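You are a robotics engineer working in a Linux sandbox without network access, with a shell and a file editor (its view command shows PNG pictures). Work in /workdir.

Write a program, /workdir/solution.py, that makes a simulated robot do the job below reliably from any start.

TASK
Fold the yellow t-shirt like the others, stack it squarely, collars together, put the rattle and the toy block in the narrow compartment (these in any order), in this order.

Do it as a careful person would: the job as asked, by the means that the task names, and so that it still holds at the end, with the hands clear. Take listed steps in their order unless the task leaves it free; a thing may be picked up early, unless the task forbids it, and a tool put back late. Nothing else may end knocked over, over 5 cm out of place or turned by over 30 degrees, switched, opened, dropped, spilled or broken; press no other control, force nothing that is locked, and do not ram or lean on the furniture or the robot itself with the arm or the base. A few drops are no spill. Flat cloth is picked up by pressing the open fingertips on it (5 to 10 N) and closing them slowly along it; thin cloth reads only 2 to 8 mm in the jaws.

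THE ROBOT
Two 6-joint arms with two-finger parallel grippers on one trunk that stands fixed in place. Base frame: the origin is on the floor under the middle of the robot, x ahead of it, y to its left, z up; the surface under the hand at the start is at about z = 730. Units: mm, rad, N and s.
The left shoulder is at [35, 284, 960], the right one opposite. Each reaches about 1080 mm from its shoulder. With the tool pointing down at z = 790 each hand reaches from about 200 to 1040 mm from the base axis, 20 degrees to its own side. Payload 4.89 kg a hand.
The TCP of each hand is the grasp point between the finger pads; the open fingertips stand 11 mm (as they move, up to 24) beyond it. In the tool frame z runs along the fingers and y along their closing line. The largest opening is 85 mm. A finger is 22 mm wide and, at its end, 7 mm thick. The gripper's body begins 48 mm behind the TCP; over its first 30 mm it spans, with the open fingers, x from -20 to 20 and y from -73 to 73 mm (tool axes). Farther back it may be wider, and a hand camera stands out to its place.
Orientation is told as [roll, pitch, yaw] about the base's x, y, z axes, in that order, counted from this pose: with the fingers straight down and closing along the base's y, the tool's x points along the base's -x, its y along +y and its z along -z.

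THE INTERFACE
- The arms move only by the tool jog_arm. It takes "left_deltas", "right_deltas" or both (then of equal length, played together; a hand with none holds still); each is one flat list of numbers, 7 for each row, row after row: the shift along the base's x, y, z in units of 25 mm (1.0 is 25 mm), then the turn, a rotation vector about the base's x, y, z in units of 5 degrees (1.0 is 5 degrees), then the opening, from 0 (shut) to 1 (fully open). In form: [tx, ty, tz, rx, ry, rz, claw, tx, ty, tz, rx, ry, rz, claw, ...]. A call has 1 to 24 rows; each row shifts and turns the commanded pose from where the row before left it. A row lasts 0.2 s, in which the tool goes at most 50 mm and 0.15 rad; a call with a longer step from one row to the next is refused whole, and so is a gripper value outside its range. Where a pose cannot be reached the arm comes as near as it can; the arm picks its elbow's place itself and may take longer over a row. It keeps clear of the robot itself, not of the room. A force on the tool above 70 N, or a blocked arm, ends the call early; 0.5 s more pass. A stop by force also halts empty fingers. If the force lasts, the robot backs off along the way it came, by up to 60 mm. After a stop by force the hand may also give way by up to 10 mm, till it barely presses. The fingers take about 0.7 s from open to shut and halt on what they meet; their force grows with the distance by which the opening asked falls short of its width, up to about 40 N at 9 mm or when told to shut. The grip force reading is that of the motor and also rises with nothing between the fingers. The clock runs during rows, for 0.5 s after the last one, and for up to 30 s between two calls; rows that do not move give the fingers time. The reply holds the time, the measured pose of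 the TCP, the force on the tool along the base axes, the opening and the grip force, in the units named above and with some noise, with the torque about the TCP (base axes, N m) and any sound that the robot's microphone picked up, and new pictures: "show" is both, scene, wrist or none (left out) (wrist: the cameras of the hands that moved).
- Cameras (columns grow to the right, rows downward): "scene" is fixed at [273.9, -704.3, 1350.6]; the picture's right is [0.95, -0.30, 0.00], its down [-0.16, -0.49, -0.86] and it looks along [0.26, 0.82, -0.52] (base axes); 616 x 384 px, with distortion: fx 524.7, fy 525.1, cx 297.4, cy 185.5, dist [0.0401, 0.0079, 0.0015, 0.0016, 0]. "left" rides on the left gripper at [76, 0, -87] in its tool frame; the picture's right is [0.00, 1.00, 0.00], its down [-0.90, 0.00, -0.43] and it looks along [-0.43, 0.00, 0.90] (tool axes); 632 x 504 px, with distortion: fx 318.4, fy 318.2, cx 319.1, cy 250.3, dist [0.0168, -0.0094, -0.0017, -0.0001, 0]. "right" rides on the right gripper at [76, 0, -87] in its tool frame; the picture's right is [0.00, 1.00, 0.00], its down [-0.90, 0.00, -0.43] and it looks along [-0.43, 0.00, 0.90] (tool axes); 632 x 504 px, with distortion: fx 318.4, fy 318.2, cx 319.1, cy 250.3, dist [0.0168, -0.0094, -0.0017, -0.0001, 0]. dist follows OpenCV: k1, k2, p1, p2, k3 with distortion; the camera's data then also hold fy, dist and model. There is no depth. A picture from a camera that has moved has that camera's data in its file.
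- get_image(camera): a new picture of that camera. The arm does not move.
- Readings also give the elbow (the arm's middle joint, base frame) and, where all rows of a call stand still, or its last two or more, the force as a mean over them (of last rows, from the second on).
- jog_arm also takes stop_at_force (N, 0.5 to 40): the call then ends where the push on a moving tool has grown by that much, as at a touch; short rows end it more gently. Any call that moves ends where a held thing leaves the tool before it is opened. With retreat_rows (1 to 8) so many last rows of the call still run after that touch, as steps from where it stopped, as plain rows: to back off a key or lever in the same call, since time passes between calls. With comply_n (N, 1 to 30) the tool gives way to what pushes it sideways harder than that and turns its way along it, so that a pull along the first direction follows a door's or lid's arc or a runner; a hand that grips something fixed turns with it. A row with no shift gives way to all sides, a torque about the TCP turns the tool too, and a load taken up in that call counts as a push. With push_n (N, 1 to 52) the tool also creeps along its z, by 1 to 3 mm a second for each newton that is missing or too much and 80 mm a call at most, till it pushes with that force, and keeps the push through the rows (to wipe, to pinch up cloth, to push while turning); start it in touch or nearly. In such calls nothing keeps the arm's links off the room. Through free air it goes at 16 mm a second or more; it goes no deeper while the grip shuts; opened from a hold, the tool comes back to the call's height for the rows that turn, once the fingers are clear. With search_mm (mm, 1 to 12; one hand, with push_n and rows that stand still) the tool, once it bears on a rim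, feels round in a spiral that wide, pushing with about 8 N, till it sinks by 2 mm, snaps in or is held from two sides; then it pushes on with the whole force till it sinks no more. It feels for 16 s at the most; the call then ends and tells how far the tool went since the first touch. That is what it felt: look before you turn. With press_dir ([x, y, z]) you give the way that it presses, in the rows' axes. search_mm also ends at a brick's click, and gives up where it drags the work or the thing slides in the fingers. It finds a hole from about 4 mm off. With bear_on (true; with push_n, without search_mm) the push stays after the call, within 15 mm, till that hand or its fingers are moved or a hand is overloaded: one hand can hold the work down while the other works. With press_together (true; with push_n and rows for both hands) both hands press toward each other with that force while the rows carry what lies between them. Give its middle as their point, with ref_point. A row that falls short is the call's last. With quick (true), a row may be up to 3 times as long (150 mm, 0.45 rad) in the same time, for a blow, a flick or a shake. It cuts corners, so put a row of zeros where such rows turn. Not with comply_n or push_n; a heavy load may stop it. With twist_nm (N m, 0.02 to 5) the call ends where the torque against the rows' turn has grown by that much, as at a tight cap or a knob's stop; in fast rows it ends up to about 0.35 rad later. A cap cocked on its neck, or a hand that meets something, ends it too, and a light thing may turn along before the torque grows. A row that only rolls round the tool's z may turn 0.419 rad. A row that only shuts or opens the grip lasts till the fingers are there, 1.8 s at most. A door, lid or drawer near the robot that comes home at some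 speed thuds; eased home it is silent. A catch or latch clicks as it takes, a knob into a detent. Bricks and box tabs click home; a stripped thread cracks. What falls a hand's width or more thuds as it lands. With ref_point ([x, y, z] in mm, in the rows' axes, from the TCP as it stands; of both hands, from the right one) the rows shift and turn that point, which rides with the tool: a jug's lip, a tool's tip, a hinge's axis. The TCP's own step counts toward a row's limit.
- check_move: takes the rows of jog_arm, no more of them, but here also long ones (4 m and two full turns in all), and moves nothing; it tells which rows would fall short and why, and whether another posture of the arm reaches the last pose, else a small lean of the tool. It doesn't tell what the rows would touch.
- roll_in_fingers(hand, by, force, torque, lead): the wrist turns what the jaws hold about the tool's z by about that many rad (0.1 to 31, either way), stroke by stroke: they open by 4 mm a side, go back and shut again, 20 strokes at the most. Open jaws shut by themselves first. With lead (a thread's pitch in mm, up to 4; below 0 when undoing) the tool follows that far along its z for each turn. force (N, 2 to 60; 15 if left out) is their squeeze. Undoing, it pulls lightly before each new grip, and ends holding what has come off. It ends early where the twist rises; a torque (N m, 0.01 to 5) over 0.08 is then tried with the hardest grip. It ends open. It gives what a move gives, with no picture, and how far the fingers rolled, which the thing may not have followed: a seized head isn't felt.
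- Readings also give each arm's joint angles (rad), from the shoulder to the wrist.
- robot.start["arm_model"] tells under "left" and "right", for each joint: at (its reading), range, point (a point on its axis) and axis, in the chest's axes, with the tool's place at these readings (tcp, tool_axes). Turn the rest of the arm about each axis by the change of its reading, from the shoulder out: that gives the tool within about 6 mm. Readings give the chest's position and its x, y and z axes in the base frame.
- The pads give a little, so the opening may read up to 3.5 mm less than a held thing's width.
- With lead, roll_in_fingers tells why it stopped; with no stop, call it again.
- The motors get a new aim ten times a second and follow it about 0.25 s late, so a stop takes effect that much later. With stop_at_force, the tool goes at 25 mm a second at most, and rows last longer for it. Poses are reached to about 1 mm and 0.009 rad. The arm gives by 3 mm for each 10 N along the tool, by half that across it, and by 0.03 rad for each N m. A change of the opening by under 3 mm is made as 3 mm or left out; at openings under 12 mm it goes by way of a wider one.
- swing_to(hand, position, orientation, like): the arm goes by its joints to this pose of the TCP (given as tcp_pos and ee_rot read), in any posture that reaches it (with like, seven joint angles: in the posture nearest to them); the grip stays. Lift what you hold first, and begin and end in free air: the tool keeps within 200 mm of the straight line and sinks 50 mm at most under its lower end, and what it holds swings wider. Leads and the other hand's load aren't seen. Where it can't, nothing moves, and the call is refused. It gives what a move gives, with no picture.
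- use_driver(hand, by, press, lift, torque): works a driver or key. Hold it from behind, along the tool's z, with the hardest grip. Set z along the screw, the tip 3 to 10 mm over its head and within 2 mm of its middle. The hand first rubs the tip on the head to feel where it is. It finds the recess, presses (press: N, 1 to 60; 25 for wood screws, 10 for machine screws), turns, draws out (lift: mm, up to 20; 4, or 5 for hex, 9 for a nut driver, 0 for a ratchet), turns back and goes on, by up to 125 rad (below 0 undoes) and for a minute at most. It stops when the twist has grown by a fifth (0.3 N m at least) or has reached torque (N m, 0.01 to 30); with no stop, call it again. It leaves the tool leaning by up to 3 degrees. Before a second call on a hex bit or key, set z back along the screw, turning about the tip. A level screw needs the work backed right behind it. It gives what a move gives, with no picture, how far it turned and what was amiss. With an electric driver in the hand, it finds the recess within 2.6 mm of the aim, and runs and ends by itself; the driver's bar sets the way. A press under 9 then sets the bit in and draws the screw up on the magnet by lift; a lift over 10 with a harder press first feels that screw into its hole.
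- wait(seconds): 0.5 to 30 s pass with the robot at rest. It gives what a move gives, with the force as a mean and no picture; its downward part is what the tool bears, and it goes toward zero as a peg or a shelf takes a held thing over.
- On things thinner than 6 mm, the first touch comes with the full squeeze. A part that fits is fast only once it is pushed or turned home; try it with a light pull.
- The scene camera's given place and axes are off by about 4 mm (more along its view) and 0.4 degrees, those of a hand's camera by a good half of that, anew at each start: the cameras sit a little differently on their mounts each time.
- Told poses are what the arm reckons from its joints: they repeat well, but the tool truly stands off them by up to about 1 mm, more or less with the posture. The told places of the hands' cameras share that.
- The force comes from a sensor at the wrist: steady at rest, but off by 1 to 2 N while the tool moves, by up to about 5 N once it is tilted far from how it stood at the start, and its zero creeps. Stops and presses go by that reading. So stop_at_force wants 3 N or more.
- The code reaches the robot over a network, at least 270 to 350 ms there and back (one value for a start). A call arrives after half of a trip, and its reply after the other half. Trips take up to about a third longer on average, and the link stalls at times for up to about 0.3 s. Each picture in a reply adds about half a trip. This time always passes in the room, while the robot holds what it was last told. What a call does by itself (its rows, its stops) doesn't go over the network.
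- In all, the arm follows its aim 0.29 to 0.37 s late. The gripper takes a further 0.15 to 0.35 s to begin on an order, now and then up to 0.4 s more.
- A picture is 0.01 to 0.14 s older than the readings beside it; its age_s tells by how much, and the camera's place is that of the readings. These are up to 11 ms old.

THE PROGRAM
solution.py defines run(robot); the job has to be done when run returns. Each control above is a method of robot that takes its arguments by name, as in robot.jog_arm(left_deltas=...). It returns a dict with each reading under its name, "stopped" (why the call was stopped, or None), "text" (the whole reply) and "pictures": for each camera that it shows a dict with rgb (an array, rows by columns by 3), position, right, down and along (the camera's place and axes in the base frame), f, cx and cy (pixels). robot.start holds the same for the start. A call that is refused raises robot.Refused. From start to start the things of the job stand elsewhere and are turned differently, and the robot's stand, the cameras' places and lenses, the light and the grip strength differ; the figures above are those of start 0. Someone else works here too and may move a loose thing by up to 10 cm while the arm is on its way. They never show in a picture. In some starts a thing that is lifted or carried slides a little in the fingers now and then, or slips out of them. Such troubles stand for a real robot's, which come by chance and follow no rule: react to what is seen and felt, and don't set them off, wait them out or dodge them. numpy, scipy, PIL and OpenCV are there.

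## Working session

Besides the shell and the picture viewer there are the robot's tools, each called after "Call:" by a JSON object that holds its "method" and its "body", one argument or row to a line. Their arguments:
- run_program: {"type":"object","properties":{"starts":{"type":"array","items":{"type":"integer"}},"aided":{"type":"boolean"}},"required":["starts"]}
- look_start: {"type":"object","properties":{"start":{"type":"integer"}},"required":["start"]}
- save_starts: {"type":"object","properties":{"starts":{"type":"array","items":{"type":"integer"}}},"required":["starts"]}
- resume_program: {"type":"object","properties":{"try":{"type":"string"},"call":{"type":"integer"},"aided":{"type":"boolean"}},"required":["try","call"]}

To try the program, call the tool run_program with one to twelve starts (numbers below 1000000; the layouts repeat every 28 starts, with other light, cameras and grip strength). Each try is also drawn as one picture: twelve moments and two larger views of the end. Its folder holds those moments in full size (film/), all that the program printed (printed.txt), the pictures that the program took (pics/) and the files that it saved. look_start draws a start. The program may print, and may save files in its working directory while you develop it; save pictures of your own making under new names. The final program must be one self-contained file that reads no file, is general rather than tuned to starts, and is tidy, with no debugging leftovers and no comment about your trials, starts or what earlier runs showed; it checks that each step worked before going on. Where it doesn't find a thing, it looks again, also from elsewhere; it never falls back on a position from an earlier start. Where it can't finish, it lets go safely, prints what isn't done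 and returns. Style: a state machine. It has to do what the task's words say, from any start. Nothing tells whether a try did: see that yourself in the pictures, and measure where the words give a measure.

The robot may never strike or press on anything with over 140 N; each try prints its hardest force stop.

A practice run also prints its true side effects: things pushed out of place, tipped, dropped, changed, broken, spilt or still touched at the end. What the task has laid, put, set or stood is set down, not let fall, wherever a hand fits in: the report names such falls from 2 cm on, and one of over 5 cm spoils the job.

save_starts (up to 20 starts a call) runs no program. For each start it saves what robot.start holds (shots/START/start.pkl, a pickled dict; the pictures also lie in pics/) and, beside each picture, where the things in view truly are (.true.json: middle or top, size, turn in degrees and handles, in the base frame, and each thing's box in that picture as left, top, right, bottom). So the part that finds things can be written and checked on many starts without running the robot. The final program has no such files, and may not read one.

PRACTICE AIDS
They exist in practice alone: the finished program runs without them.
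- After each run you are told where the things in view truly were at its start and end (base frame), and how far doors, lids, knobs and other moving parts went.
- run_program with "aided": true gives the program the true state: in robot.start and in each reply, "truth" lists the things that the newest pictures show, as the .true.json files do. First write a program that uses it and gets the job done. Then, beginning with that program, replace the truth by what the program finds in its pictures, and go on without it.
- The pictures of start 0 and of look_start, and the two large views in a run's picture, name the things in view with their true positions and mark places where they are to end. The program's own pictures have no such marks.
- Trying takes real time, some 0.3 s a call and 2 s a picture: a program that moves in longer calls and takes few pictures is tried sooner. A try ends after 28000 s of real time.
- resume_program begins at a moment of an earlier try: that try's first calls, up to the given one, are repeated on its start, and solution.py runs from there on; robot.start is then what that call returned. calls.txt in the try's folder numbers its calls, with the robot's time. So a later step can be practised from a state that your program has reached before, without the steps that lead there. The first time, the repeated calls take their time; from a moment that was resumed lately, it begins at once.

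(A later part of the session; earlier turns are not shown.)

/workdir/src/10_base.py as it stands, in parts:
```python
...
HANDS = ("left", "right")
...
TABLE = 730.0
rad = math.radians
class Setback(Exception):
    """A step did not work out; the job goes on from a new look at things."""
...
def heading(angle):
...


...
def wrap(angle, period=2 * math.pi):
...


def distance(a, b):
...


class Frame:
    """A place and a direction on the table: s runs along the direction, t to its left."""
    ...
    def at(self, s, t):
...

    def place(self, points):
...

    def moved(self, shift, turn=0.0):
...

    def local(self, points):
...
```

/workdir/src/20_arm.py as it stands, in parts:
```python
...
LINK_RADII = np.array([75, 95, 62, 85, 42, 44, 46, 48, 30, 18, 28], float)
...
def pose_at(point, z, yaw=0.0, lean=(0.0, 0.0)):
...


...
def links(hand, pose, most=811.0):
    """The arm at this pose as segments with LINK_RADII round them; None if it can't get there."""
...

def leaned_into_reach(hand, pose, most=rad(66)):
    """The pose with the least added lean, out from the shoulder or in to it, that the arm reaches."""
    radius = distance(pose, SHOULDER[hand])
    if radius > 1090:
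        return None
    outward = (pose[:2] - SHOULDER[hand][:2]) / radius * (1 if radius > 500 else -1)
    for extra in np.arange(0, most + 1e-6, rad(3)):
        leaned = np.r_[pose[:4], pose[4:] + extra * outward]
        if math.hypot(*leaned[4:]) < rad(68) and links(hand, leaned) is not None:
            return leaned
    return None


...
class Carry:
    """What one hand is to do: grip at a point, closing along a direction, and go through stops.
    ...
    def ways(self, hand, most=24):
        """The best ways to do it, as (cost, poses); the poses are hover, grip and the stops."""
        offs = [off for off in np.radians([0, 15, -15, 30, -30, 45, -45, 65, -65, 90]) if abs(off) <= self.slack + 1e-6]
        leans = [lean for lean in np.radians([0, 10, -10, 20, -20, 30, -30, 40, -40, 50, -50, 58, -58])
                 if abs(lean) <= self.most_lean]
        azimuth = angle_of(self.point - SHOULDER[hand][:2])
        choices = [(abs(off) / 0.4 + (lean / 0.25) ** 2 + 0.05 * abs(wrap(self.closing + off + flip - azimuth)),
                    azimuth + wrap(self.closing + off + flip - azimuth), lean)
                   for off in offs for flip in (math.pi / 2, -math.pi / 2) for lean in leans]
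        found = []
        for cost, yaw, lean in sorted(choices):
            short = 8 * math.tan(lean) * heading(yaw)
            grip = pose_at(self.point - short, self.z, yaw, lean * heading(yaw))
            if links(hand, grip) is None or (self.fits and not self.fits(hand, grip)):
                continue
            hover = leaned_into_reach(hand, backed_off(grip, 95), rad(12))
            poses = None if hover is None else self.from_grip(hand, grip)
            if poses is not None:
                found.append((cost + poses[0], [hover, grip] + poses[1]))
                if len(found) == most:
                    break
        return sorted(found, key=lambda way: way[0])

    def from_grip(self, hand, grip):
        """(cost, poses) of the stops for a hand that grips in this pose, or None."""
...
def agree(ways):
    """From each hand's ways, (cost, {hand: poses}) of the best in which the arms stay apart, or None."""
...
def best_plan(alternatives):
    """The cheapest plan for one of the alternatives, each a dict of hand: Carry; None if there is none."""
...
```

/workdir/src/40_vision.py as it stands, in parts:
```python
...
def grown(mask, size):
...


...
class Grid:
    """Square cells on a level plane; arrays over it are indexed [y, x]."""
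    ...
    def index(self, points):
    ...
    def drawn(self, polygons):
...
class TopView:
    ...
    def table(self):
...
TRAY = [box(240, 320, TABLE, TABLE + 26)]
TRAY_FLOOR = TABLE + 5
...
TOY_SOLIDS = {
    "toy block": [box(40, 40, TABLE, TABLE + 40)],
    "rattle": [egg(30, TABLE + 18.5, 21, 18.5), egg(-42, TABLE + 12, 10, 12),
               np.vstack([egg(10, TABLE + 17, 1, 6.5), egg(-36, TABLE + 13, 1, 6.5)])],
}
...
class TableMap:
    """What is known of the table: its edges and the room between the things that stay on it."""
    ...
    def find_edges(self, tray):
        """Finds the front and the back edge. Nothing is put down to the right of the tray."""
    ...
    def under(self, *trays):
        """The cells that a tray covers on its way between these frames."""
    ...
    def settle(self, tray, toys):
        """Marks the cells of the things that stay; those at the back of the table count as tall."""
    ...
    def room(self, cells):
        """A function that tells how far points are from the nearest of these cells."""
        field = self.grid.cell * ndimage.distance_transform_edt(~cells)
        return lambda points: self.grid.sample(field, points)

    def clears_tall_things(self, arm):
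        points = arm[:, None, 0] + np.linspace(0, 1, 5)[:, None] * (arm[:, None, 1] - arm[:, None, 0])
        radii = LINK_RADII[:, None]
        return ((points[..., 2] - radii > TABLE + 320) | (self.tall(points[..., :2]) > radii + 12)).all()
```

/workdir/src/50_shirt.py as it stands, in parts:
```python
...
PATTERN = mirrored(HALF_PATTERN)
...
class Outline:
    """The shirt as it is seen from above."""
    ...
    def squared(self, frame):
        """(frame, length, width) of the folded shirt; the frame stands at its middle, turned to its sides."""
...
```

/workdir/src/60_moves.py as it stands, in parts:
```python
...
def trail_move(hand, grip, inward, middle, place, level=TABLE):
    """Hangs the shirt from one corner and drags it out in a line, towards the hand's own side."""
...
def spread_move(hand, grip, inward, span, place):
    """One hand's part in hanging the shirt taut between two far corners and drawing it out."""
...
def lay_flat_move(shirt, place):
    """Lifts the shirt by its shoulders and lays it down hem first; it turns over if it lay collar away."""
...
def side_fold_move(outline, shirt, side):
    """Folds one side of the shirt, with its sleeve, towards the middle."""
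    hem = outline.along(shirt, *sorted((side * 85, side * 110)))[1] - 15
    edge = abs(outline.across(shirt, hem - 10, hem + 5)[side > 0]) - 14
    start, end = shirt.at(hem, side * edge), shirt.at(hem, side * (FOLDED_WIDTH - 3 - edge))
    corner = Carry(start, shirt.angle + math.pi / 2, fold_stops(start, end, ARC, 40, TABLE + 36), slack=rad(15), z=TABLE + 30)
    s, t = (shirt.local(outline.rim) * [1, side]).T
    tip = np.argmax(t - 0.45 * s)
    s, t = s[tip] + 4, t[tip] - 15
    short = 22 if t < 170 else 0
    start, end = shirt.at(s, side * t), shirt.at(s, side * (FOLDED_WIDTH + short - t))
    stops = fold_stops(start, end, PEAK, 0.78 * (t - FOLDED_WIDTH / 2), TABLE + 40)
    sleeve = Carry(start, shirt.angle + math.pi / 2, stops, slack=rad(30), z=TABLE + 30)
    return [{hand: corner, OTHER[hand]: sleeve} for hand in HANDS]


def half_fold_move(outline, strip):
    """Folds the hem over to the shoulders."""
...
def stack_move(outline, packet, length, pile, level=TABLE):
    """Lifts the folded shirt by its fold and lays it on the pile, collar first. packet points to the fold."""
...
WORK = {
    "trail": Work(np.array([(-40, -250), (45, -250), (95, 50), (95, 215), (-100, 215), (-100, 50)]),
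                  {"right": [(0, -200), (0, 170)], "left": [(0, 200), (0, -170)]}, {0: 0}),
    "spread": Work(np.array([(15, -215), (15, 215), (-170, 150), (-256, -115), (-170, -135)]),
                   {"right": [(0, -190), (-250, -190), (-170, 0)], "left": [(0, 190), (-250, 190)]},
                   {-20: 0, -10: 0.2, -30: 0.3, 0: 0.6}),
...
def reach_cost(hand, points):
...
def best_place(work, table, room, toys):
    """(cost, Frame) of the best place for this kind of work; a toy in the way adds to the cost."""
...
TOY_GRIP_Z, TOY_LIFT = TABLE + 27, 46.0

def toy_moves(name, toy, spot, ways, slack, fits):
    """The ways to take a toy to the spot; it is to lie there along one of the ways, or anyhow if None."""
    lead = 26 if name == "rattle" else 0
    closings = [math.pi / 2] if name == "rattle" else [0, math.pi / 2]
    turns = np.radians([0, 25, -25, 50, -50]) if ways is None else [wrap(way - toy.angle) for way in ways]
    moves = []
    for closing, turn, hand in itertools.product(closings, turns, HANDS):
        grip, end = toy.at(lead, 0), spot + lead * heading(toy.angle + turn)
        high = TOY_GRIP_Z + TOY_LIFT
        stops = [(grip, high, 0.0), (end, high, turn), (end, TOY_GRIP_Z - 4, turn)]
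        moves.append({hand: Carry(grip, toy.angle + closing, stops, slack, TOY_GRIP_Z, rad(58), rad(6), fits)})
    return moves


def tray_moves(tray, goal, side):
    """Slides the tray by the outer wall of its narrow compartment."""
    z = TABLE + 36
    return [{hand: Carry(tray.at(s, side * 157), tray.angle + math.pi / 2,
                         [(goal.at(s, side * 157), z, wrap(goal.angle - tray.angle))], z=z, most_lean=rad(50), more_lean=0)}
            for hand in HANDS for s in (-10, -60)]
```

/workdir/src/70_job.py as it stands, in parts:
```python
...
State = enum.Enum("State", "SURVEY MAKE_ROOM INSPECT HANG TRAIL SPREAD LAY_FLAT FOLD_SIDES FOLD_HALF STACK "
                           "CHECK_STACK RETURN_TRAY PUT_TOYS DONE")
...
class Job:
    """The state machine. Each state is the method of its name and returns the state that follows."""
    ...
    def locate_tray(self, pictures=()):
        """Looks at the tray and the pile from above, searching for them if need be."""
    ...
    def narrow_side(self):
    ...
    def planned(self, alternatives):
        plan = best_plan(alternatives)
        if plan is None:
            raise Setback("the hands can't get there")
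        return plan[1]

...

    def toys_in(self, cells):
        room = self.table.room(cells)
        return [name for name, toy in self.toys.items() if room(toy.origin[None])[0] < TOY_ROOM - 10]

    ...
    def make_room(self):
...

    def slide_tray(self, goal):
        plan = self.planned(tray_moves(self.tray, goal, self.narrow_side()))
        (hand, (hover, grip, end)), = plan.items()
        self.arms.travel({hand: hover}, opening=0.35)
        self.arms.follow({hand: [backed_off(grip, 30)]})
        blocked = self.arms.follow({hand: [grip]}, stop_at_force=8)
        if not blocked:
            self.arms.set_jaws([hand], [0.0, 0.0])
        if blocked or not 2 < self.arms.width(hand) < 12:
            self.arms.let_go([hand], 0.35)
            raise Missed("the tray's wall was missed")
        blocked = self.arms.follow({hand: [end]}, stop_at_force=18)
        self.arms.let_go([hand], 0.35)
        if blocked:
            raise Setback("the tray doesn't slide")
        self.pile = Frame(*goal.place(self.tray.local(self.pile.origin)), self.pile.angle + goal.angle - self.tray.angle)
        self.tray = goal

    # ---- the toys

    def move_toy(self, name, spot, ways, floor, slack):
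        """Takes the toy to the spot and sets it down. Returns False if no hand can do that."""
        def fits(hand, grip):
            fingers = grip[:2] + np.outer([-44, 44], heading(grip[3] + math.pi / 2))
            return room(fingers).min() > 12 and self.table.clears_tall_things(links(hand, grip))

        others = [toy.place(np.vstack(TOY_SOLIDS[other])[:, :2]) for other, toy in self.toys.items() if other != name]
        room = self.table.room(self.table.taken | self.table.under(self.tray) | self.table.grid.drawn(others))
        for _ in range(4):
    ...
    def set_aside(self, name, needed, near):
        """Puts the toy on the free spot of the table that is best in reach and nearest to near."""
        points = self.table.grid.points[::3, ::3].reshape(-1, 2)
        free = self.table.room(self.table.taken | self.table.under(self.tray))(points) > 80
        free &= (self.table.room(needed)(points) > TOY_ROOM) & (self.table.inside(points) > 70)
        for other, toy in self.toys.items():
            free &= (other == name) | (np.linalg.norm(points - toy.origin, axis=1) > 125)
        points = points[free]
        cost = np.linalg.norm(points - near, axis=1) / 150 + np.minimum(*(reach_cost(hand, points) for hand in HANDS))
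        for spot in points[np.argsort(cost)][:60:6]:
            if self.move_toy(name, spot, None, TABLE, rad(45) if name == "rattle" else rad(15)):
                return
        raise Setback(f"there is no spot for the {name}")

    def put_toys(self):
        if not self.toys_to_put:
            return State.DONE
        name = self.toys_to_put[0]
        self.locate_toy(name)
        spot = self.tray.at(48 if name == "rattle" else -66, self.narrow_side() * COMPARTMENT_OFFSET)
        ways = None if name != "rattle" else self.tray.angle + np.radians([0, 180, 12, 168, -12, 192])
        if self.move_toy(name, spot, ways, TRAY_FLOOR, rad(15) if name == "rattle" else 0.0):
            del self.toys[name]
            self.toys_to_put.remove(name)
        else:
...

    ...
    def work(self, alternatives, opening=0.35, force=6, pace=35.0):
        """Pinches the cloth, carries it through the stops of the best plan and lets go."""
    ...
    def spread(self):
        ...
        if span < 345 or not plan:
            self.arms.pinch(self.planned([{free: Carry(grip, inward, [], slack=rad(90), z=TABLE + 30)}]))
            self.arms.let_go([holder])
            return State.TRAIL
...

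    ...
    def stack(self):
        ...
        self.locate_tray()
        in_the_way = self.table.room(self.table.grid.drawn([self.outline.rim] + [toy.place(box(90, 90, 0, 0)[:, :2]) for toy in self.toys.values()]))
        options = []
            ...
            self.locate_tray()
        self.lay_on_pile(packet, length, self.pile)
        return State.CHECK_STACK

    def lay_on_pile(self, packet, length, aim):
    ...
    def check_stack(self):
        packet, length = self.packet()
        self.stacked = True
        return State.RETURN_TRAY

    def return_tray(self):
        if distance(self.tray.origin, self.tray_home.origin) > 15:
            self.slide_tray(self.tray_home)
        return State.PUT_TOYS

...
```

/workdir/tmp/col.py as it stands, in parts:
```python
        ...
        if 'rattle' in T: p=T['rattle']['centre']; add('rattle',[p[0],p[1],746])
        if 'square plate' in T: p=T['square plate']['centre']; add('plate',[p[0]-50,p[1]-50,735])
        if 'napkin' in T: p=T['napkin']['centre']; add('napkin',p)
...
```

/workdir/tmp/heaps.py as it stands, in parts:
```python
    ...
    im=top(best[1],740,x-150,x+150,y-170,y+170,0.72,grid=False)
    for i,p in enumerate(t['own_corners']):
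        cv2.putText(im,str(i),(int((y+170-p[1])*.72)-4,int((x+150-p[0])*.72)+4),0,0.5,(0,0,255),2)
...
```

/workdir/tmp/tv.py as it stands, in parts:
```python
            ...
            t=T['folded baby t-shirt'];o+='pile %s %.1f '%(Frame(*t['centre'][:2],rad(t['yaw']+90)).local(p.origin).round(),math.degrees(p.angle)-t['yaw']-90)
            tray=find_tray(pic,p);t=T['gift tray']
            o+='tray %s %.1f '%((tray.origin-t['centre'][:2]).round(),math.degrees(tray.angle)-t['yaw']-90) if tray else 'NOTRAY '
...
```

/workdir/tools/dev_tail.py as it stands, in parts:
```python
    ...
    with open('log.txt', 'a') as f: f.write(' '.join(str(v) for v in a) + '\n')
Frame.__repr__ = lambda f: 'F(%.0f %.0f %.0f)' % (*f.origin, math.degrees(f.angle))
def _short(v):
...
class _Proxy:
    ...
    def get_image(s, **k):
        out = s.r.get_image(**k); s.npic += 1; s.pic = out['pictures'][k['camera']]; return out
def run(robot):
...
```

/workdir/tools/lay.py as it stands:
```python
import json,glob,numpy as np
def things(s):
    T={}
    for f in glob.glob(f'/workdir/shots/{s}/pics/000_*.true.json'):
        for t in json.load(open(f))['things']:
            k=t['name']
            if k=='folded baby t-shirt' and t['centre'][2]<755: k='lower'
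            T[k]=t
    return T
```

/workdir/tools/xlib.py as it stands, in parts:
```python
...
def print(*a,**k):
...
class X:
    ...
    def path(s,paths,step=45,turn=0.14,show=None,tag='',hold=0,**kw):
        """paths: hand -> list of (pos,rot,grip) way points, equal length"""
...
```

```bash
cd /workdir; sed -i 's/out = s.r.get_image(\*\*k); s.npic += 1;/out = s.r.get_image(**k); s.n += 1; s.npic += 1;/' tools/dev_tail.py; cat > tmp/tp.py <<'E'
import sys;sys.path.insert(0,'tools')
from lay import *
import pickle,time,glob
exec(''.join(open(f).read() for f in sorted(glob.glob('src/[1-7]0_*.py'))))
Frame.__repr__ = lambda f: '(%.0f %.0f %.0f)' % (*f.origin, math.degrees(f.angle))
def outline(poly):
    g=Grid(poly.mean(0),400,1.5);m=cv2.fillPoly(np.zeros(g.points.shape[:2],np.uint8),[g.index(poly).round().astype(np.int32)],1)>0
    return Outline(g,m,m&False)
def make(s):
    T=things(s);j=Job.__new__(Job);hx,hy=T['baby t-shirt']['centre'][:2]
    F=188+50*round((hx-128-188)/50)
    py=T['square plate']['centre'][1] if 'square plate' in T else T['napkin']['centre'][1]-8 if 'napkin' in T else {7:890,27:890,22:540,24:540}[s]
    p=T['folded baby t-shirt'];j.pile=Frame(*p['centre'][:2],rad(p['yaw']+90))
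    j.tray=j.tray_home=Frame(*T['gift tray']['centre'][:2],rad(T['gift tray']['yaw']+90)) if 'gift tray' in T else Frame(*j.pile.at(0,52),j.pile.angle)
    j.toys={n:Frame(*T[n]['centre'][:2],rad(T[n]['yaw']-90)) for n in TOY_SOLIDS}
    t=j.table=TableMap();X,Y=t.grid.points[...,0]-F,t.grid.points[...,1]-py
    t.bare=(X>0)&(X<700)&(Y>-990)&~((abs(X-125)<85)&(Y>-85))&~((X>257)&(Y>-107))&~((X>480)&(Y>-135))&~t.under(j.tray)
    t.cloth=np.hypot(*(t.grid.points-[hx,hy]).transpose(2,0,1))<100
    t.find_edges(j.tray);t.settle(j.tray,j.toys.values());j.F=F;j.heap=np.array([hx,hy]);j.B=np.array(T['baby t-shirt']['own_corners'][1][:2])
    return j
def c(p): return '--' if not p else '%.1f'%p[0]
def fake_move(j):
    def mv(name,spot,ways,floor,slack):
        def fits(hand, grip):
            fingers = grip[:2] + np.outer([-44, 44], heading(grip[3] + math.pi / 2))
            return room(fingers).min() > 12 and j.table.clears_tall_things(links(hand, grip))
        others = [toy.place(np.vstack(TOY_SOLIDS[other])[:, :2]) for other, toy in j.toys.items() if other != name]
        room = j.table.room(j.table.taken | j.table.under(j.tray) | j.table.grid.drawn(others))
        p=best_plan(toy_moves(name,j.toys[name],spot,ways,slack,fits))
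        if p:
            (h,ps),=p[1].items();j.o+=' %s:%s%s>%s'%(name[-5:-3],h[0],c(p),spot.round().astype(int));j.toys[name]=Frame(*spot,j.toys[name].angle+ps[3][3]-ps[2][3])
        return bool(p)
    j.move_toy=mv
    def sl(g):
        j.o+=' SLIDE%s'%(g.origin-j.tray.origin).round();j.pile=j.pile.moved(g.origin-j.tray.origin);j.tray=g
    j.slide_tray=sl;j.locate_tray=lambda:None;j.locate_toy=lambda n:None
for s in [int(a) for a in sys.argv[1:]] or range(28):
    t0=time.time();j=make(s);j.o='';fake_move(j)
    try:
        j.make_room();P=j.places;W=P['flat']
        j.o+=' | T%s S%s W%s'%tuple(P[k].moved((-j.F,0)) for k in WORK)
        j.o+=' hang '+c(best_plan([{'right':trail_move('right',j.B+18*heading(rad(55)),rad(55),j.heap,P['trail'])}]))
        here=pose_at(P['trail'].at(0,-200),770,rad(-48));g=P['trail'].at(60,185)
        held=spread_move('right',here[:2],here[3]+math.pi/2,380,P['spread']).from_grip('right',here)
        j.o+=' spr '+c(held and agree({'right':[(held[0],[here,here]+held[1])],'left':spread_move('left',g,rad(-125),380,P['spread']).ways('left')}))
        G=Frame(*P['spread'].at(-190,105),P['spread'].angle-rad(38-75)+rad(-0))
        G=Frame(*P['spread'].at(-185,100),P['spread'].angle+rad(-37))
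        j.o+=' lay '+c(best_plan(lay_flat_move(G,W)))
        o=outline(W.place(PATTERN))
        j.o+=' sides '+c(best_plan(side_fold_move(o,W,-1)))+' '+c(best_plan(side_fold_move(o,W,1)))
        o=outline(W.place([(0,-80),(346,-76),(346,76),(0,80)]));j.o+=' half '+c(best_plan(half_fold_move(o,o.squared(W)[0])))
        j.outline=o=outline(W.place([(0,-80),(178,-80),(178,80),(0,80)]));pk,L,_=o.squared(W);j.packet=lambda:(pk,L);j.shirt_level=TABLE
        j.lay_on_pile=lambda a,b,p:setattr(j,'o',j.o+' stack '+c(best_plan(stack_move(o,a,b,p))))
        j.stack();j.return_tray();j.toys_to_put=list(TOY_SOLIDS)
        for k in range(5):
            if j.put_toys() is State.DONE:break
    except Setback as e: j.o+=' !!'+str(e)
    print(s,j.F,j.o.replace('. ',' ').replace('.]',']'),'%.0fs'%(time.time()-t0),flush=True)
E
python3 tmp/tp.py
```

```text
0 288  bl:l0.0>[604 246] SLIDE[100   0] | T(136 -23 0) S(304 -131 -20) W(40 37 -10) hang 0.1 spr 0.0 lay 0.0 sides 0.1 0.1 half 0.6 SLIDE[-100    0] stack 1.0 bl:l0.0>[651 -79] at:r0.0>[764 -95] 2s
1 488  at:l14.3>[916 330] bl:l0.0>[808 258] SLIDE[150   0] | T(136 4 0) S(304 -32 -20) W(28 4 0) hang 0.7 spr 0.0 lay 1.1 sides 0.5 0.5 half 0.1 SLIDE[-150    0] stack 2.5 bl:l0.0>[797  -2] at:l0.2>[911   0] 2s
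2 288  at:l0.0>[772  54] | T(136 -4 0) S(304 32 -20) W(40 44 0) hang 0.1 spr 0.0 lay 0.0 sides 0.1 0.1 half 0.6 stack 1.8 bl:l4.5>[ 648 -183] at:l0.0>[ 761 -197] 2s
3 438  bl:l0.5>[988 222] SLIDE[100   0] | T(134 -122 0) S(302 -158 -10) W(26 82 0) hang 0.1 spr 0.0 lay 0.5 sides 0.1 0.5 half 0.1 SLIDE[-160   60] stack 1.3 SLIDE[ 60 -60] bl:l2.6>[664  30] bl:l0.0>[ 766 -125] at:l0.6>[ 879 -111] 2s
4 388  bl:l0.0>[856 258] | T(136 -3 0) S(304 237 -20) W(28 165 0) hang 0.2 spr 0.0 lay 0.9 sides 0.1 0.5 half 0.1 stack 1.4 bl:l0.0>[722 -53] at:l0.1>[835 -42] 2s
5 438  SLIDE[100   0] | T(134 -3 0) S(302 -99 -20) W(26 33 0) hang 0.5 spr 0.0 lay 0.3 sides 0.1 0.6 half 0.1 SLIDE[-160   60] stack 1.5 SLIDE[ 60 -60] bl:l0.0>[ 747 -173] at:l5.8>[628 -42] at:r0.0>[ 857 -146] 2s
6 388  | T(136 -3 0) S(304 69 -20) W(28 45 0) hang 0.2 spr 0.0 lay 0.0 sides 0.1 0.1 half 0.1 SLIDE[-60 120] stack 1.0 SLIDE[  60 -120] bl:l0.0>[ 737 -181] at:l5.2>[664 -18] at:r0.1>[ 851 -187] 2s
7 288  bl:l0.0>[880 366] SLIDE[100   0] | T(136 219 0) S(280 183 0) W(16 159 0) hang 1.4 spr 0.0 lay 0.0 sides 0.1 0.1 half 0.1 SLIDE[-100    0] stack 0.1 bl:l0.0>[639 214] at:l0.1>[753 218] 1s
8 338  at:r0.0>[808  42] bl:l0.0>[808 174] | T(134 3 0) S(302 63 -20) W(26 123 0) hang 0.1 spr 0.0 lay 0.0 sides 0.1 0.1 half 0.1 stack 1.5 bl:l0.0>[ 701 -105] at:r0.0>[ 813 -127] 2s
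9 238  SLIDE[100   0] | T(134 3 0) S(314 -225 -10) W(26 -153 0) hang 0.1 spr 0.4 lay 0.1 sides 0.1 0.1 half 0.6 SLIDE[-100    0] stack 1.5 bl:r0.0>[ 602 -211] at:r0.0>[ 716 -217] 1s
10 488  bl:l0.2>[952 198] | T(136 4 0) S(304 64 -20) W(28 40 0) hang 0.7 spr 0.0 lay 1.1 sides 0.1 0.5 half 0.1 SLIDE[-120   60] stack 1.8 SLIDE[120 -60] bl:l0.8>[ 824 -189] !!there is no spot for the rattle 2s
11 238  | T(134 3 0) S(326 195 -20) W(38 135 0) hang 0.1 spr 0.0 lay 0.5 sides 0.1 0.1 half 0.6 stack 0.5 bl:l0.0>[594 -83] at:l0.0>[707 -72] 1s
12 338  bl:l0.0>[808 234] SLIDE[150   0] | T(134 4 0) S(290 -92 0) W(26 148 0) hang 0.1 spr 0.0 lay 0.1 sides 0.1 0.6 half 0.1 SLIDE[-150    0] stack 0.7 bl:l0.0>[637 -58] at:l0.1>[750 -42] 2s
13 438  bl:l0.0>[904 174] | T(134 3 0) S(302 75 -20) W(26 63 0) hang 0.5 spr 0.0 lay 0.3 sides 0.1 0.6 half 0.1 SLIDE[-120   60] stack 1.1 SLIDE[120 -60] bl:l0.1>[ 781 -160] at:l8.6>[700   6] at:r0.1>[ 895 -160] 2s
14 238  bl:l0.0>[700 258] SLIDE[100   0] | T(134 4 0) S(302 -20 -10) W(26 148 0) hang 0.1 spr 0.0 lay 0.1 sides 0.1 0.1 half 0.6 SLIDE[-100    0] stack 0.1 bl:l0.0>[555 -58] at:l0.0>[667 -36] 2s
15 288  bl:r0.0>[772  78] at:l0.1>[772 210] SLIDE[100   0] | T(136 6 0) S(292 -78 0) W(40 138 0) hang 0.1 spr 0.0 lay 0.1 sides 0.1 0.1 half 0.1 SLIDE[-100    0] stack 0.5 bl:r0.0>[588 -83] at:l0.1>[702 -77] 2s
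16 188  at:r0.0>[676 126] bl:r0.0>[580 330] SLIDE[100   0] | T(136 -3 0) S(328 -15 0) W(52 153 -10) hang 0.1 spr 0.0 lay 0.1 sides 0.1 0.1 half 0.6 SLIDE[-100    0] stack 0.1 bl:r0.0>[556 -11] at:r0.0>[669 -27] 2s
17 188  | T(136 -3 0) S(340 249 -10) W(64 189 10) hang 0.1 spr 0.0 lay 0.9 sides 0.1 0.6 half 0.9 stack 0.1 bl:l0.0>[585   2] at:r0.0>[692 -38] 1s
18 388  SLIDE[50  0] | T(136 0 0) S(304 72 -20) W(40 0 10) hang 0.2 spr 0.0 lay 0.2 sides 0.1 0.1 half 0.1 SLIDE[-50   0] stack 2.2 bl:l0.0>[ 684 -187] at:l0.3>[ 797 -195] 1s
19 488  at:r0.1>[ 712 -342] | T(136 -5 0) S(304 67 -20) W(28 19 0) hang 0.7 spr 0.0 lay 0.9 sides 0.1 0.5 half 0.1 !!the pile is out of reach 1s
20 188  bl:l0.0>[808  90] at:l0.0>[688  42] SLIDE[150   0] | T(136 -0 0) S(364 120 -10) W(52 120 0) hang 0.1 spr 0.0 lay 0.0 sides 0.1 0.1 half 0.6 SLIDE[-150    0] stack 0.1 bl:l0.0>[ 481 -102] at:r0.0>[ 595 -100] 2s
21 388  at:r0.0>[856  42] | T(136 -1 0) S(304 47 -20) W(28 -1 0) hang 0.2 spr 0.0 lay 0.0 sides 0.1 0.1 half 0.1 stack 2.8 bl:l2.0>[ 694 -231] at:r0.0>[ 805 -205] 2s
22 188  at:r0.0>[676 114] SLIDE[150   0] | T(136 6 0) S(364 90 -10) W(52 162 0) hang 0.1 spr 0.0 lay 0.3 sides 0.1 0.6 half 0.6 SLIDE[-150    0] stack 0.1 bl:l0.0>[492 -55] at:r0.0>[606 -59] 2s
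23 388  SLIDE[100   0] | T(136 3 0) S(304 -45 -20) W(28 3 0) hang 0.2 spr 0.0 lay 0.0 sides 0.1 0.1 half 0.1 SLIDE[-100    0] stack 1.7 bl:l0.0>[761 -10] at:l0.0>[875 -14] 1s
24 288  | T(136 57 0) S(304 177 -30) W(40 141 0) hang 0.2 spr 0.0 lay 0.5 sides 0.1 0.1 half 0.1 stack 0.5 bl:l0.5>[592 -80] at:r0.0>[706 -76] 1s
25 388  SLIDE[150   0] | T(136 12 0) S(304 216 -20) W(28 -12 0) hang 0.3 spr 0.0 lay 0.5 sides 0.1 0.1 half 0.1 SLIDE[-150    0] stack 1.0 bl:l0.0>[713   7] at:l0.1>[827  11] 1s
26 388  | T(136 -3 0) S(304 237 -10) W(40 93 10) hang 0.2 spr 0.0 lay 0.5 sides 0.1 0.1 half 0.1 stack 1.8 bl:l0.5>[738 -65] at:l0.1>[850 -43] 1s
27 288  SLIDE[100   0] | T(136 305 0) S(304 269 -10) W(28 329 -10) hang 2.1 spr 0.0 lay 0.5 sides 0.1 -- half 0.6 SLIDE[-100    0] stack 0.6 bl:l0.0>[658 335] at:l0.0>[769 307] 1s
```

```bash
cd /workdir; cat > tools/ed.py <<'E'
def sub(p,a,b,n=1):
    import glob
    p=glob.glob(f'/workdir/src/{p}*')[0] if not p.startswith(('tools','tmp')) else '/workdir/'+p
    s=open(p).read(); assert s.count(a)>=1,(p,a); assert n!=1 or s.count(a)==1,('many',p,a); open(p,'w').write(s.replace(a,b))
def between(p,a,b,new):
    import glob
    p=glob.glob(f'/workdir/src/{p}*')[0]
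    s=open(p).read(); i=s.index(a); j=s.index(b,i); open(p,'w').write(s[:i]+new+s[j:])
E
python3 - <<'E'
import sys;sys.path.insert(0,'tools')
from ed import *
sub('20','45, -45, 65, -65, 90]','45, -45, 55, -55, 70, -70, 90]')
sub('20','50, -50, 58, -58]','50, -50, 57, -57, 63, -63]')
between('40','    def clears_tall_things','\n\n\n','''    def in_the_way(self, tray, toys):
        """A function that tells how far points are from the things that stay, the tray and these toys."""
        shapes = [toy.place(np.vstack(TOY_SOLIDS[name])[:, :2]) for name, toy in toys.items()]
        return self.room(self.taken | self.under(tray) | self.grid.drawn(shapes))''')
sub('20','''def leaned_into_reach(''','''def clears(arm, room, height):
    """Whether the arm, up to its fingers, passes over things of this height or keeps away from them."""
    points = arm[:, None, 0] + np.linspace(0, 1, 5)[:, None] * (arm[:, None, 1] - arm[:, None, 0])
    radii = LINK_RADII[:, None]
    return ((points[..., 2] - radii > TABLE + height) | (room(points[..., :2]) > radii + 5)).all()


def leaned_into_reach(''')
sub('20','Whether the arm, up to its fingers, passes','Whether the arm passes')
between('60','def toy_moves','def tray_moves','''def toy_moves(name, toy, spot, ways, fits):
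    """The ways to take a toy to the spot: squarely and to lie along one of the ways, or anyhow if they are None."""
    rattle, anyhow = name == "rattle", ways is None
    lead = 26 if rattle else 0
    closings = [math.pi / 2] if rattle else [0, math.pi / 2]
    turns = np.radians([0, 25, -25, 50, -50]) if anyhow else [wrap(way - toy.angle) for way in ways]
    slack, most_lean = (rad(55 if rattle else 15), rad(63)) if anyhow else (rad(15 if rattle else 0), rad(40))
    moves = []
    for closing, turn, hand in itertools.product(closings, turns, HANDS):
        grip, end = toy.at(lead, 0), spot + lead * heading(toy.angle + turn)
        high = TOY_GRIP_Z + TOY_LIFT
        stops = [(grip, high, 0.0), (end, high, turn), (end, TOY_GRIP_Z - 4, turn)]
        moves.append({hand: Carry(grip, toy.angle + closing, stops, slack, TOY_GRIP_Z, most_lean, rad(6), fits)})
    return moves


''')
sub('60','slack=rad(30), z=TABLE + 30)\n    return [{hand: corner','slack=rad(90), z=TABLE + 30)\n    return [{hand: corner')
between('70','    def move_toy','            if plan is None','''    def plan_toy(self, name, spot, ways):
        def fits(hand, grip):
            arm, fingers = links(hand, grip), grip[:2] + np.outer([-44, 44], heading(grip[3] + math.pi / 2))
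            return room(fingers).min() > 12 and clears(arm, room, 50) and clears(arm, self.table.tall, 320)

        room = self.table.in_the_way(self.tray, {other: toy for other, toy in self.toys.items() if other != name})
        return best_plan(toy_moves(name, self.toys[name], spot, ways, fits))

    def move_toy(self, name, spot, ways, floor):
        """Takes the toy to the spot and sets it down. Returns False if no hand can do that."""
        for _ in range(4):
            toy, plan = self.toys[name], self.plan_toy(name, spot, ways)
''')
sub('70','''TABLE, rad(45) if name == "rattle" else rad(15)):''','TABLE):')
sub('70','''        ways = None if name != "rattle" else self.tray.angle + np.radians([0, 180, 12, 168, -12, 192])
        if self.move_toy(name, spot, ways, TRAY_FLOOR, rad(15) if name == "rattle" else 0.0):''','''        ways = self.tray.angle + np.radians([0, 180, 12, 168, -12, 192] if name == "rattle" else range(0, 360, 30))
        if self.move_toy(name, spot, ways, TRAY_FLOOR):''')
between('70','    def toys_in(','    def slide_tray','''    def toys_in(self, cells, margin):
        room = self.table.room(cells)
        return [name for name, toy in self.toys.items() if room(toy.place(np.vstack(TOY_SOLIDS[name])[:, :2])).min() < margin]

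    def cost_of_sliding(self, goal):
        """What it costs to slide the tray there, with the toys that have to give way; infinite if it can't go."""
        if goal is self.tray:
            return 0.0
        swept, corners = self.table.under(self.tray, goal), goal.place(TRAY[0][:, :2])
        on_table = self.table.front + 15 < corners[:, 0].min() and corners[:, 0].max() < self.table.back - 15
        if not on_table or (swept & self.table.taken).any() or not best_plan(tray_moves(self.tray, goal, self.narrow_side())):
            return math.inf
        return 1.2 + distance(goal.origin, self.tray.origin) / 300 + 1.5 * len(self.toys_in(swept, 20))

    def rearrange(self, tray, needed):
        """Takes the toys off the needed cells and out of the tray's way, and slides the tray to its place."""
        swept = self.table.under(self.tray, tray) & (tray is not self.tray)
        for name in sorted(self.toys, key=lambda name: -self.toys[name].origin[0]):
            if name in self.toys_in(needed, 35) or (swept.any() and name in self.toys_in(swept, 20)):
                self.set_aside(name, needed | swept | self.table.cloth, self.toys[name].origin)
        if tray is not self.tray:
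            self.slide_tray(tray)

    def make_room(self):
        """Chooses the places to work at, with the tray where it is or pushed back, and clears them."""
        options = []
        for tray in [self.tray] + [Frame(*(self.tray.origin + (push, 0)), 0) for push in (50, 90, 120, 150)]:
            sliding = self.cost_of_sliding(tray)
            if sliding < math.inf:
                room = self.table.in_the_way(tray, {})
                places = {kind: best_place(work, self.table, room, self.toys.values()) for kind, work in WORK.items()}
                options.append((1.5 * sliding + sum(cost for cost, _ in places.values()), tray, places))
        _, tray, places = min(options, key=lambda option: option[0])
        self.places = {kind: frame for kind, (_, frame) in places.items()}
        self.rearrange(tray, self.table.grid.drawn([self.places[kind].place(work.ground) for kind, work in WORK.items()]))
        return State.INSPECT

''')
between('70','        in_the_way = self.table.room(self.table.grid.drawn([self.outline.rim]','        self.lay_on_pile(packet, length, self.pile)','''        self.table.cloth = self.table.grid.drawn([self.outline.rim])
        options = []
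        for tray in [self.tray] + [self.tray_home.moved((-x, y)) for x in (0, 60, 120) for y in (0, 60, 120)]:
            cost = self.cost_of_sliding(tray) + 1.2 * (distance(tray.origin, self.tray_home.origin) > 15)
            if cost < math.inf and not (self.table.under(self.tray, tray) & grown(self.table.cloth, 11)).any():
                plan = best_plan(stack_move(self.outline, packet, length, self.pile_with(tray)))
                options += [(cost + 1.3 * plan[0], tray)] if plan else []
        if not options:
            raise Setback("the pile is out of reach")
        tray = min(options, key=lambda option: option[0])[1]
        if tray is not self.tray:
            self.rearrange(tray, self.table.under(tray))
            self.locate_tray()
''')
sub('70','''        self.pile = Frame(*goal.place(self.tray.local(self.pile.origin)), self.pile.angle + goal.angle - self.tray.angle)
        self.tray = goal
''','''        self.pile, self.tray = self.pile_with(goal), goal

    def pile_with(self, tray):
        return Frame(*tray.place(self.tray.local(self.pile.origin)), self.pile.angle + tray.angle - self.tray.angle)
''')
sub('70','''            self.slide_tray(self.tray_home)
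''','''            self.rearrange(self.tray_home, self.table.under(self.tray_home))
''')
sub('70',"if name in self.toys_in(needed, 35) or (swept.any() and name in self.toys_in(swept, 20)):","if name in self.toys_in(needed, 35) + self.toys_in(swept, 20):")
sub('70',"self.rearrange(tray, self.table.under(tray))","self.rearrange(tray, self.table.cloth)")
sub('70',"self.rearrange(self.tray_home, self.table.under(self.tray_home))","self.rearrange(self.tray_home, self.table.cloth)")
sub('70',"        self.stacked = True\n","        self.stacked = True\n        self.table.cloth[:] = False\n")
sub('40',"field = self.grid.cell * ndimage.distance_transform_edt(~cells)","field = self.grid.cell * ndimage.distance_transform_edt(~cells) if cells.any() else np.full(cells.shape, 1e4)")
s=open('tmp/tp.py').read()
i=s.index("    def mv(");j=s.index("        if p:")
s=s[:i]+"    def mv(name,spot,ways,floor):\n        p=j.plan_toy(name,spot,ways)\n"+s[j:]
s=s.replace("j.pile=j.pile.moved(g.origin-j.tray.origin)","j.pile=j.pile_with(g)").replace("j.stack();","j.stack();j.table.cloth[:]=False;").replace("j.o+=' | T%s S%s W%s'%tuple(P[k].moved((-j.F,0)) for k in WORK)","j.o+=' | W%s'%W.moved((-j.F,0))")
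open('tmp/tp.py','w').write(s)
E
python3 tmp/tp.py | sed 's/hang //;s/spr //;s/lay //;s/sides //;s/half //;s/  */ /g'
```

```text
0 288 SLIDE[120 0] | W(28 -11 0) 0.1 0.0 0.0 0.1 0.1 0.6 SLIDE[-120 0] stack 1.0 bl:l0.0>[651 -79] at:r0.0>[764 -95] 2s
1 488 !!there is no spot for the rattle 2s
2 288 at:l0.0>[772 54] | W(40 44 0) 0.1 0.0 0.0 0.1 0.1 0.6 stack 1.8 bl:l4.5>[ 648 -183] at:l0.0>[ 761 -197] 2s
3 438 SLIDE[150 0] | W(26 -86 0) 0.1 0.0 0.4 0.5 0.1 0.1 SLIDE[-150 0] stack 3.0 bl:l0.0>[ 766 -125] at:l0.6>[ 879 -111] 2s
4 388 SLIDE[120 0] | W(28 -87 0) 0.2 0.0 0.5 0.6 0.1 0.1 SLIDE[-120 0] stack 1.4 bl:l0.0>[722 -53] at:l0.1>[835 -42] 2s
5 438 SLIDE[150 0] | W(26 -3 0) 0.5 0.0 0.3 0.1 0.1 0.1 SLIDE[-270 0] stack 1.4 SLIDE[120 0] bl:l0.0>[ 747 -173] at:l5.8>[628 -42] at:r0.0>[ 857 -146] 2s
6 388 | W(28 45 0) 0.2 0.0 0.0 0.1 0.1 0.1 SLIDE[-60 120] stack 1.0 SLIDE[ 60 -120] bl:l0.0>[ 737 -181] at:r4.4>[664 -18] at:r0.1>[ 851 -187] 2s
7 288 bl:l0.0>[880 366] at:l0.1>[676 378] SLIDE[120 0] | W(28 159 0) 1.4 0.0 0.0 0.1 0.1 0.1 SLIDE[-120 0] stack 0.1 bl:l0.0>[639 214] at:l0.1>[753 218] 2s
8 338 SLIDE[150 0] | W(26 -117 0) 0.1 0.0 0.1 0.1 0.1 0.1 SLIDE[-150 0] stack 1.5 bl:l0.0>[ 701 -105] at:r0.0>[ 813 -127] 2s
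9 238 SLIDE[120 0] | W(38 -153 0) 0.1 0.1 0.1 0.1 0.1 0.6 SLIDE[-120 0] stack 1.5 bl:r0.0>[ 602 -211] at:r0.0>[ 716 -217] 2s
10 488 bl:l0.2>[952 198] | W(28 40 0) 0.7 0.0 1.1 0.1 0.5 0.1 SLIDE[-120 60] stack 1.8 SLIDE[120 -60] bl:l0.8>[ 824 -189] at:r14.7>[760 -18] at:r0.1>[ 938 -201] 2s
11 238 | W(38 135 0) 0.1 0.0 0.5 0.1 0.1 0.6 stack 0.5 bl:l0.0>[594 -83] at:l0.0>[707 -72] 2s
12 338 SLIDE[150 0] | W(26 -56 0) 0.1 0.0 0.1 0.1 0.1 0.6 SLIDE[-150 0] stack 0.7 bl:l0.0>[637 -58] at:l0.1>[750 -42] 2s
13 438 bl:l0.0>[904 174] | W(26 63 0) 0.5 0.0 0.3 0.1 0.6 0.1 SLIDE[-120 60] stack 1.1 SLIDE[120 -60] bl:l0.1>[ 781 -160] at:r6.9>[700 6] at:r0.1>[ 895 -160] 3s
14 238 SLIDE[150 0] | W(38 4 0) 0.1 0.0 0.1 0.1 0.1 0.6 SLIDE[-150 0] stack 0.1 bl:r0.0>[555 -58] at:l0.0>[667 -36] 2s
15 288 SLIDE[150 0] | W(28 -114 0) 0.1 0.0 0.1 0.1 0.1 0.6 SLIDE[-150 0] stack 0.5 bl:r0.0>[588 -83] at:r0.0>[702 -77] 2s
16 188 SLIDE[120 0] | W(40 -27 0) 0.1 0.0 0.1 0.1 0.1 0.6 SLIDE[-120 0] stack 0.6 bl:r0.0>[556 -11] at:r0.0>[669 -27] 2s
17 188 SLIDE[120 0] | W(52 189 0) 0.1 0.0 0.4 0.1 0.6 0.8 SLIDE[-120 0] stack 0.1 bl:l0.0>[585 2] at:r0.0>[692 -38] 2s
18 388 SLIDE[50 0] | W(40 -12 10) 0.2 0.0 0.2 0.1 0.1 0.1 SLIDE[-50 0] stack 2.2 bl:l0.0>[ 684 -187] at:l0.3>[ 797 -195] 2s
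19 488 at:r0.1>[ 712 -342] | W(28 19 0) 0.7 0.0 0.9 0.1 0.5 0.1 at:r0.1>[ 604 -354] SLIDE[-120 60] stack 1.9 SLIDE[120 -60] bl:l8.0>[ 828 -211] at:r0.1>[ 940 -189] 2s
20 188 at:l0.0>[688 42] SLIDE[150 0] | W(52 120 0) 0.1 0.0 0.0 0.1 0.1 0.6 SLIDE[-150 0] stack 0.1 bl:l0.0>[ 481 -102] at:r0.0>[ 595 -100] 2s
21 388 at:r0.0>[856 42] | W(28 -1 0) 0.2 0.0 0.0 0.1 0.1 0.1 stack 2.8 bl:l2.0>[ 694 -231] at:r0.0>[ 805 -205] 2s
22 188 at:r0.0>[676 114] SLIDE[150 0] | W(52 162 0) 0.1 0.0 0.3 0.1 0.6 0.6 SLIDE[-150 0] stack 0.1 bl:l0.0>[492 -55] at:r0.0>[606 -59] 2s
23 388 SLIDE[120 0] | W(28 3 0) 0.2 0.0 0.0 0.1 0.1 0.1 SLIDE[-180 120] stack 0.4 SLIDE[ 60 -120] bl:l0.0>[761 -10] at:l0.0>[875 -14] 2s
24 288 | W(40 141 0) 0.2 0.0 0.5 0.1 0.1 0.1 stack 0.5 bl:l0.5>[592 -80] at:r0.0>[706 -76] 2s
25 388 SLIDE[150 0] | W(28 -12 0) 0.3 0.0 0.5 0.1 0.1 0.1 SLIDE[-150 0] stack 1.0 bl:l0.0>[713 7] at:l0.1>[827 11] 2s
26 388 SLIDE[120 0] | W(28 -3 0) 0.2 0.0 0.0 0.1 0.1 0.1 SLIDE[-180 120] stack 0.5 SLIDE[ 60 -120] bl:l0.5>[738 -65] at:l0.1>[850 -43] 1s
27 288 SLIDE[150 0] | W(28 257 0) 2.1 0.0 0.6 0.1 0.6 0.1 SLIDE[-150 0] stack 0.1 bl:l0.0>[658 335] at:l0.0>[769 307] 2s
```

```bash
cd /workdir; python3 - <<'E'
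import sys;sys.path.insert(0,'tools')
from ed import *
sub('70',"key=lambda name: -self.toys[name].origin[0])","key=lambda name: self.toys[name].origin[0])")
sub('70',"        return 1.2 + distance(goal.origin, self.tray.origin) / 300 + 1.5 * len(self.toys_in(swept, 20))",
"""        toys = sum(1 + min(reach_cost(hand, self.toys[name].origin) for hand in HANDS) / 3 for name in self.toys_in(swept, 20))
        return 1.2 + distance(goal.origin, self.tray.origin) / 300 + toys""")
E
python3 tmp/tp.py 1 3 7 10 19 20 22 27| sed 's/hang //;s/spr //;s/lay //;s/sides //;s/half //;s/  */ /g'; tools/build.py max=HANG:2,LAY_FLAT:3,SURVEY:2,PUT_TOYS:6,TRAIL:2,STACK:2,FOLD_SIDES:5,INSPECT:6
```

```text
1 488 bl:l0.0>[844 258] !!there is no spot for the rattle 2s
3 438 SLIDE[150 0] | W(26 -86 0) 0.1 0.0 0.4 0.5 0.1 0.1 SLIDE[-150 0] stack 3.0 bl:l0.0>[ 766 -125] at:l0.6>[ 879 -111] 2s
7 288 at:l0.1>[676 378] bl:l0.0>[880 366] SLIDE[120 0] | W(28 159 0) 1.4 0.0 0.0 0.1 0.1 0.1 SLIDE[-120 0] stack 0.1 bl:l0.0>[639 214] at:l0.1>[753 218] 2s
10 488 bl:l0.2>[952 198] | W(28 40 0) 0.7 0.0 1.1 0.1 0.5 0.1 SLIDE[-120 60] stack 1.8 SLIDE[120 -60] bl:l0.8>[ 824 -189] at:r14.7>[760 -18] at:r0.1>[ 938 -201] 2s
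19 488 at:r0.1>[ 712 -342] | W(28 19 0) 0.7 0.0 0.9 0.1 0.5 0.1 at:r0.1>[ 604 -354] SLIDE[-120 60] stack 1.9 SLIDE[120 -60] bl:l8.0>[ 828 -211] at:r0.1>[ 940 -189] 2s
20 188 at:l0.0>[688 42] SLIDE[150 0] | W(52 120 0) 0.1 0.0 0.0 0.1 0.1 0.6 SLIDE[-150 0] stack 0.1 bl:l0.0>[ 481 -102] at:r0.0>[ 595 -100] 2s
22 188 at:r0.0>[676 114] SLIDE[150 0] | W(52 162 0) 0.1 0.0 0.3 0.1 0.6 0.6 SLIDE[-150 0] stack 0.1 bl:l0.0>[492 -55] at:r0.0>[606 -59] 2s
27 288 SLIDE[150 0] | W(28 257 0) 2.1 0.0 0.6 0.1 0.6 0.1 SLIDE[-150 0] stack 0.1 bl:l0.0>[658 335] at:l0.0>[769 307] 2s
```

```bash
cd /workdir; cat > tmp/t1.py <<'E'
import sys;sys.argv=['x','2']
exec(open('tmp/tp.py').read().split('for s in [int')[0])
j=make(1)
for tray in [j.tray] + [Frame(*(j.tray.origin + (push, 0)), 0) for push in (50, 90, 120, 150)]:
    room = j.table.in_the_way(tray, {})
    print(tray,j.cost_of_sliding(tray),{kind: best_place(work, j.table, room, j.toys.values()) for kind, work in WORK.items()})
E
python3 tmp/t1.py | sed 's/np.float64//g;s/\(\.[0-9]\)[0-9]*/\1/g'
```

```text
(865 -110 1) 0.0 {'trail': ((1.5), (624 52 0)), 'spread': ((8.0), (780 196 -30)), 'flat': ((20.9), (516 208 0))}
(915 -110 0) 6.2 {'trail': ((1.4), (624 4 0)), 'spread': ((3.7), (792 184 -20)), 'flat': ((20.7), (516 208 0))}
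(955 -110 0) 6.3 {'trail': ((1.4), (624 4 0)), 'spread': ((3.2), (792 88 -20)), 'flat': ((19.7), (528 112 20))}
(985 -110 0) 6.4 {'trail': ((1.4), (624 4 0)), 'spread': ((3.1), (792 4 -20)), 'flat': ((15.1), (504 4 0))}
(1015 -110 0) 6.5 {'trail': ((1.4), (624 4 0)), 'spread': ((3.1), (792 -32 -20)), 'flat': ((4.9), (516 4 0))}
```

```bash
cd /workdir; python3 - <<'E'
import sys;sys.path.insert(0,'tools')
from ed import *
sub('70',"def plan_toy(self, name, spot, ways):","def plan_toy(self, name, spot, ways, toys):")
sub('70',"for other, toy in self.toys.items() if other != name})\n        return best_plan(toy_moves(name, self.toys[name], spot","for other, toy in toys.items() if other != name})\n        return best_plan(toy_moves(name, toys[name], spot")
sub('70',"self.plan_toy(name, spot, ways)\n","self.plan_toy(name, spot, ways, self.toys)\n")
between('70',"        points = points[free]\n","        raise Setback(f\"there is no spot",'''        points = points[free]
        cost = np.linalg.norm(points - near, axis=1) / 150 + np.minimum(*(reach_cost(hand, points) for hand in HANDS))
        spots = points[np.argsort(cost)]
        while len(spots):
            toys = {**self.toys, name: Frame(*spots[0], self.toys[name].angle)}
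            others_free = all(self.plan_toy(other, toy.origin, None, toys) for other, toy in toys.items() if other != name)
            if others_free and self.move_toy(name, spots[0], None, TABLE):
                return
            spots = spots[np.linalg.norm(spots - spots[0], axis=1) > 50]
''')
sub('70','''on the free spot of the table that is best in reach and nearest to near."""''','''on a free spot, well in reach and close to near, where it doesn't block the other."""''')
E
sed -i 's/p=j.plan_toy(name,spot,ways)/p=j.plan_toy(name,spot,ways,j.toys)/' tmp/tp.py; python3 tmp/tp.py 1 10 19 | sed 's/hang //;s/spr //;s/lay //;s/sides //;s/half //;s/  */ /g'; tools/build.py max=HANG:2,LAY_FLAT:3,SURVEY:2,PUT_TOYS:6,TRAIL:2,STACK:2,FOLD_SIDES:5,INSPECT:6
```

```text
1 488 !!there is no spot for the toy block 3s
10 488 bl:l0.2>[952 198] | W(28 40 0) 0.7 0.0 1.1 0.1 0.5 0.1 SLIDE[-120 60] stack 1.8 SLIDE[120 -60] bl:l0.8>[ 824 -189] at:r14.7>[760 -18] at:r0.1>[ 938 -201] 2s
19 488 at:r0.1>[ 712 -342] | W(28 19 0) 0.7 0.0 0.9 0.1 0.5 0.1 at:r0.1>[ 604 -354] SLIDE[-120 60] stack 1.9 SLIDE[120 -60] bl:l8.0>[ 828 -211] at:r0.1>[ 940 -189] 2s
```

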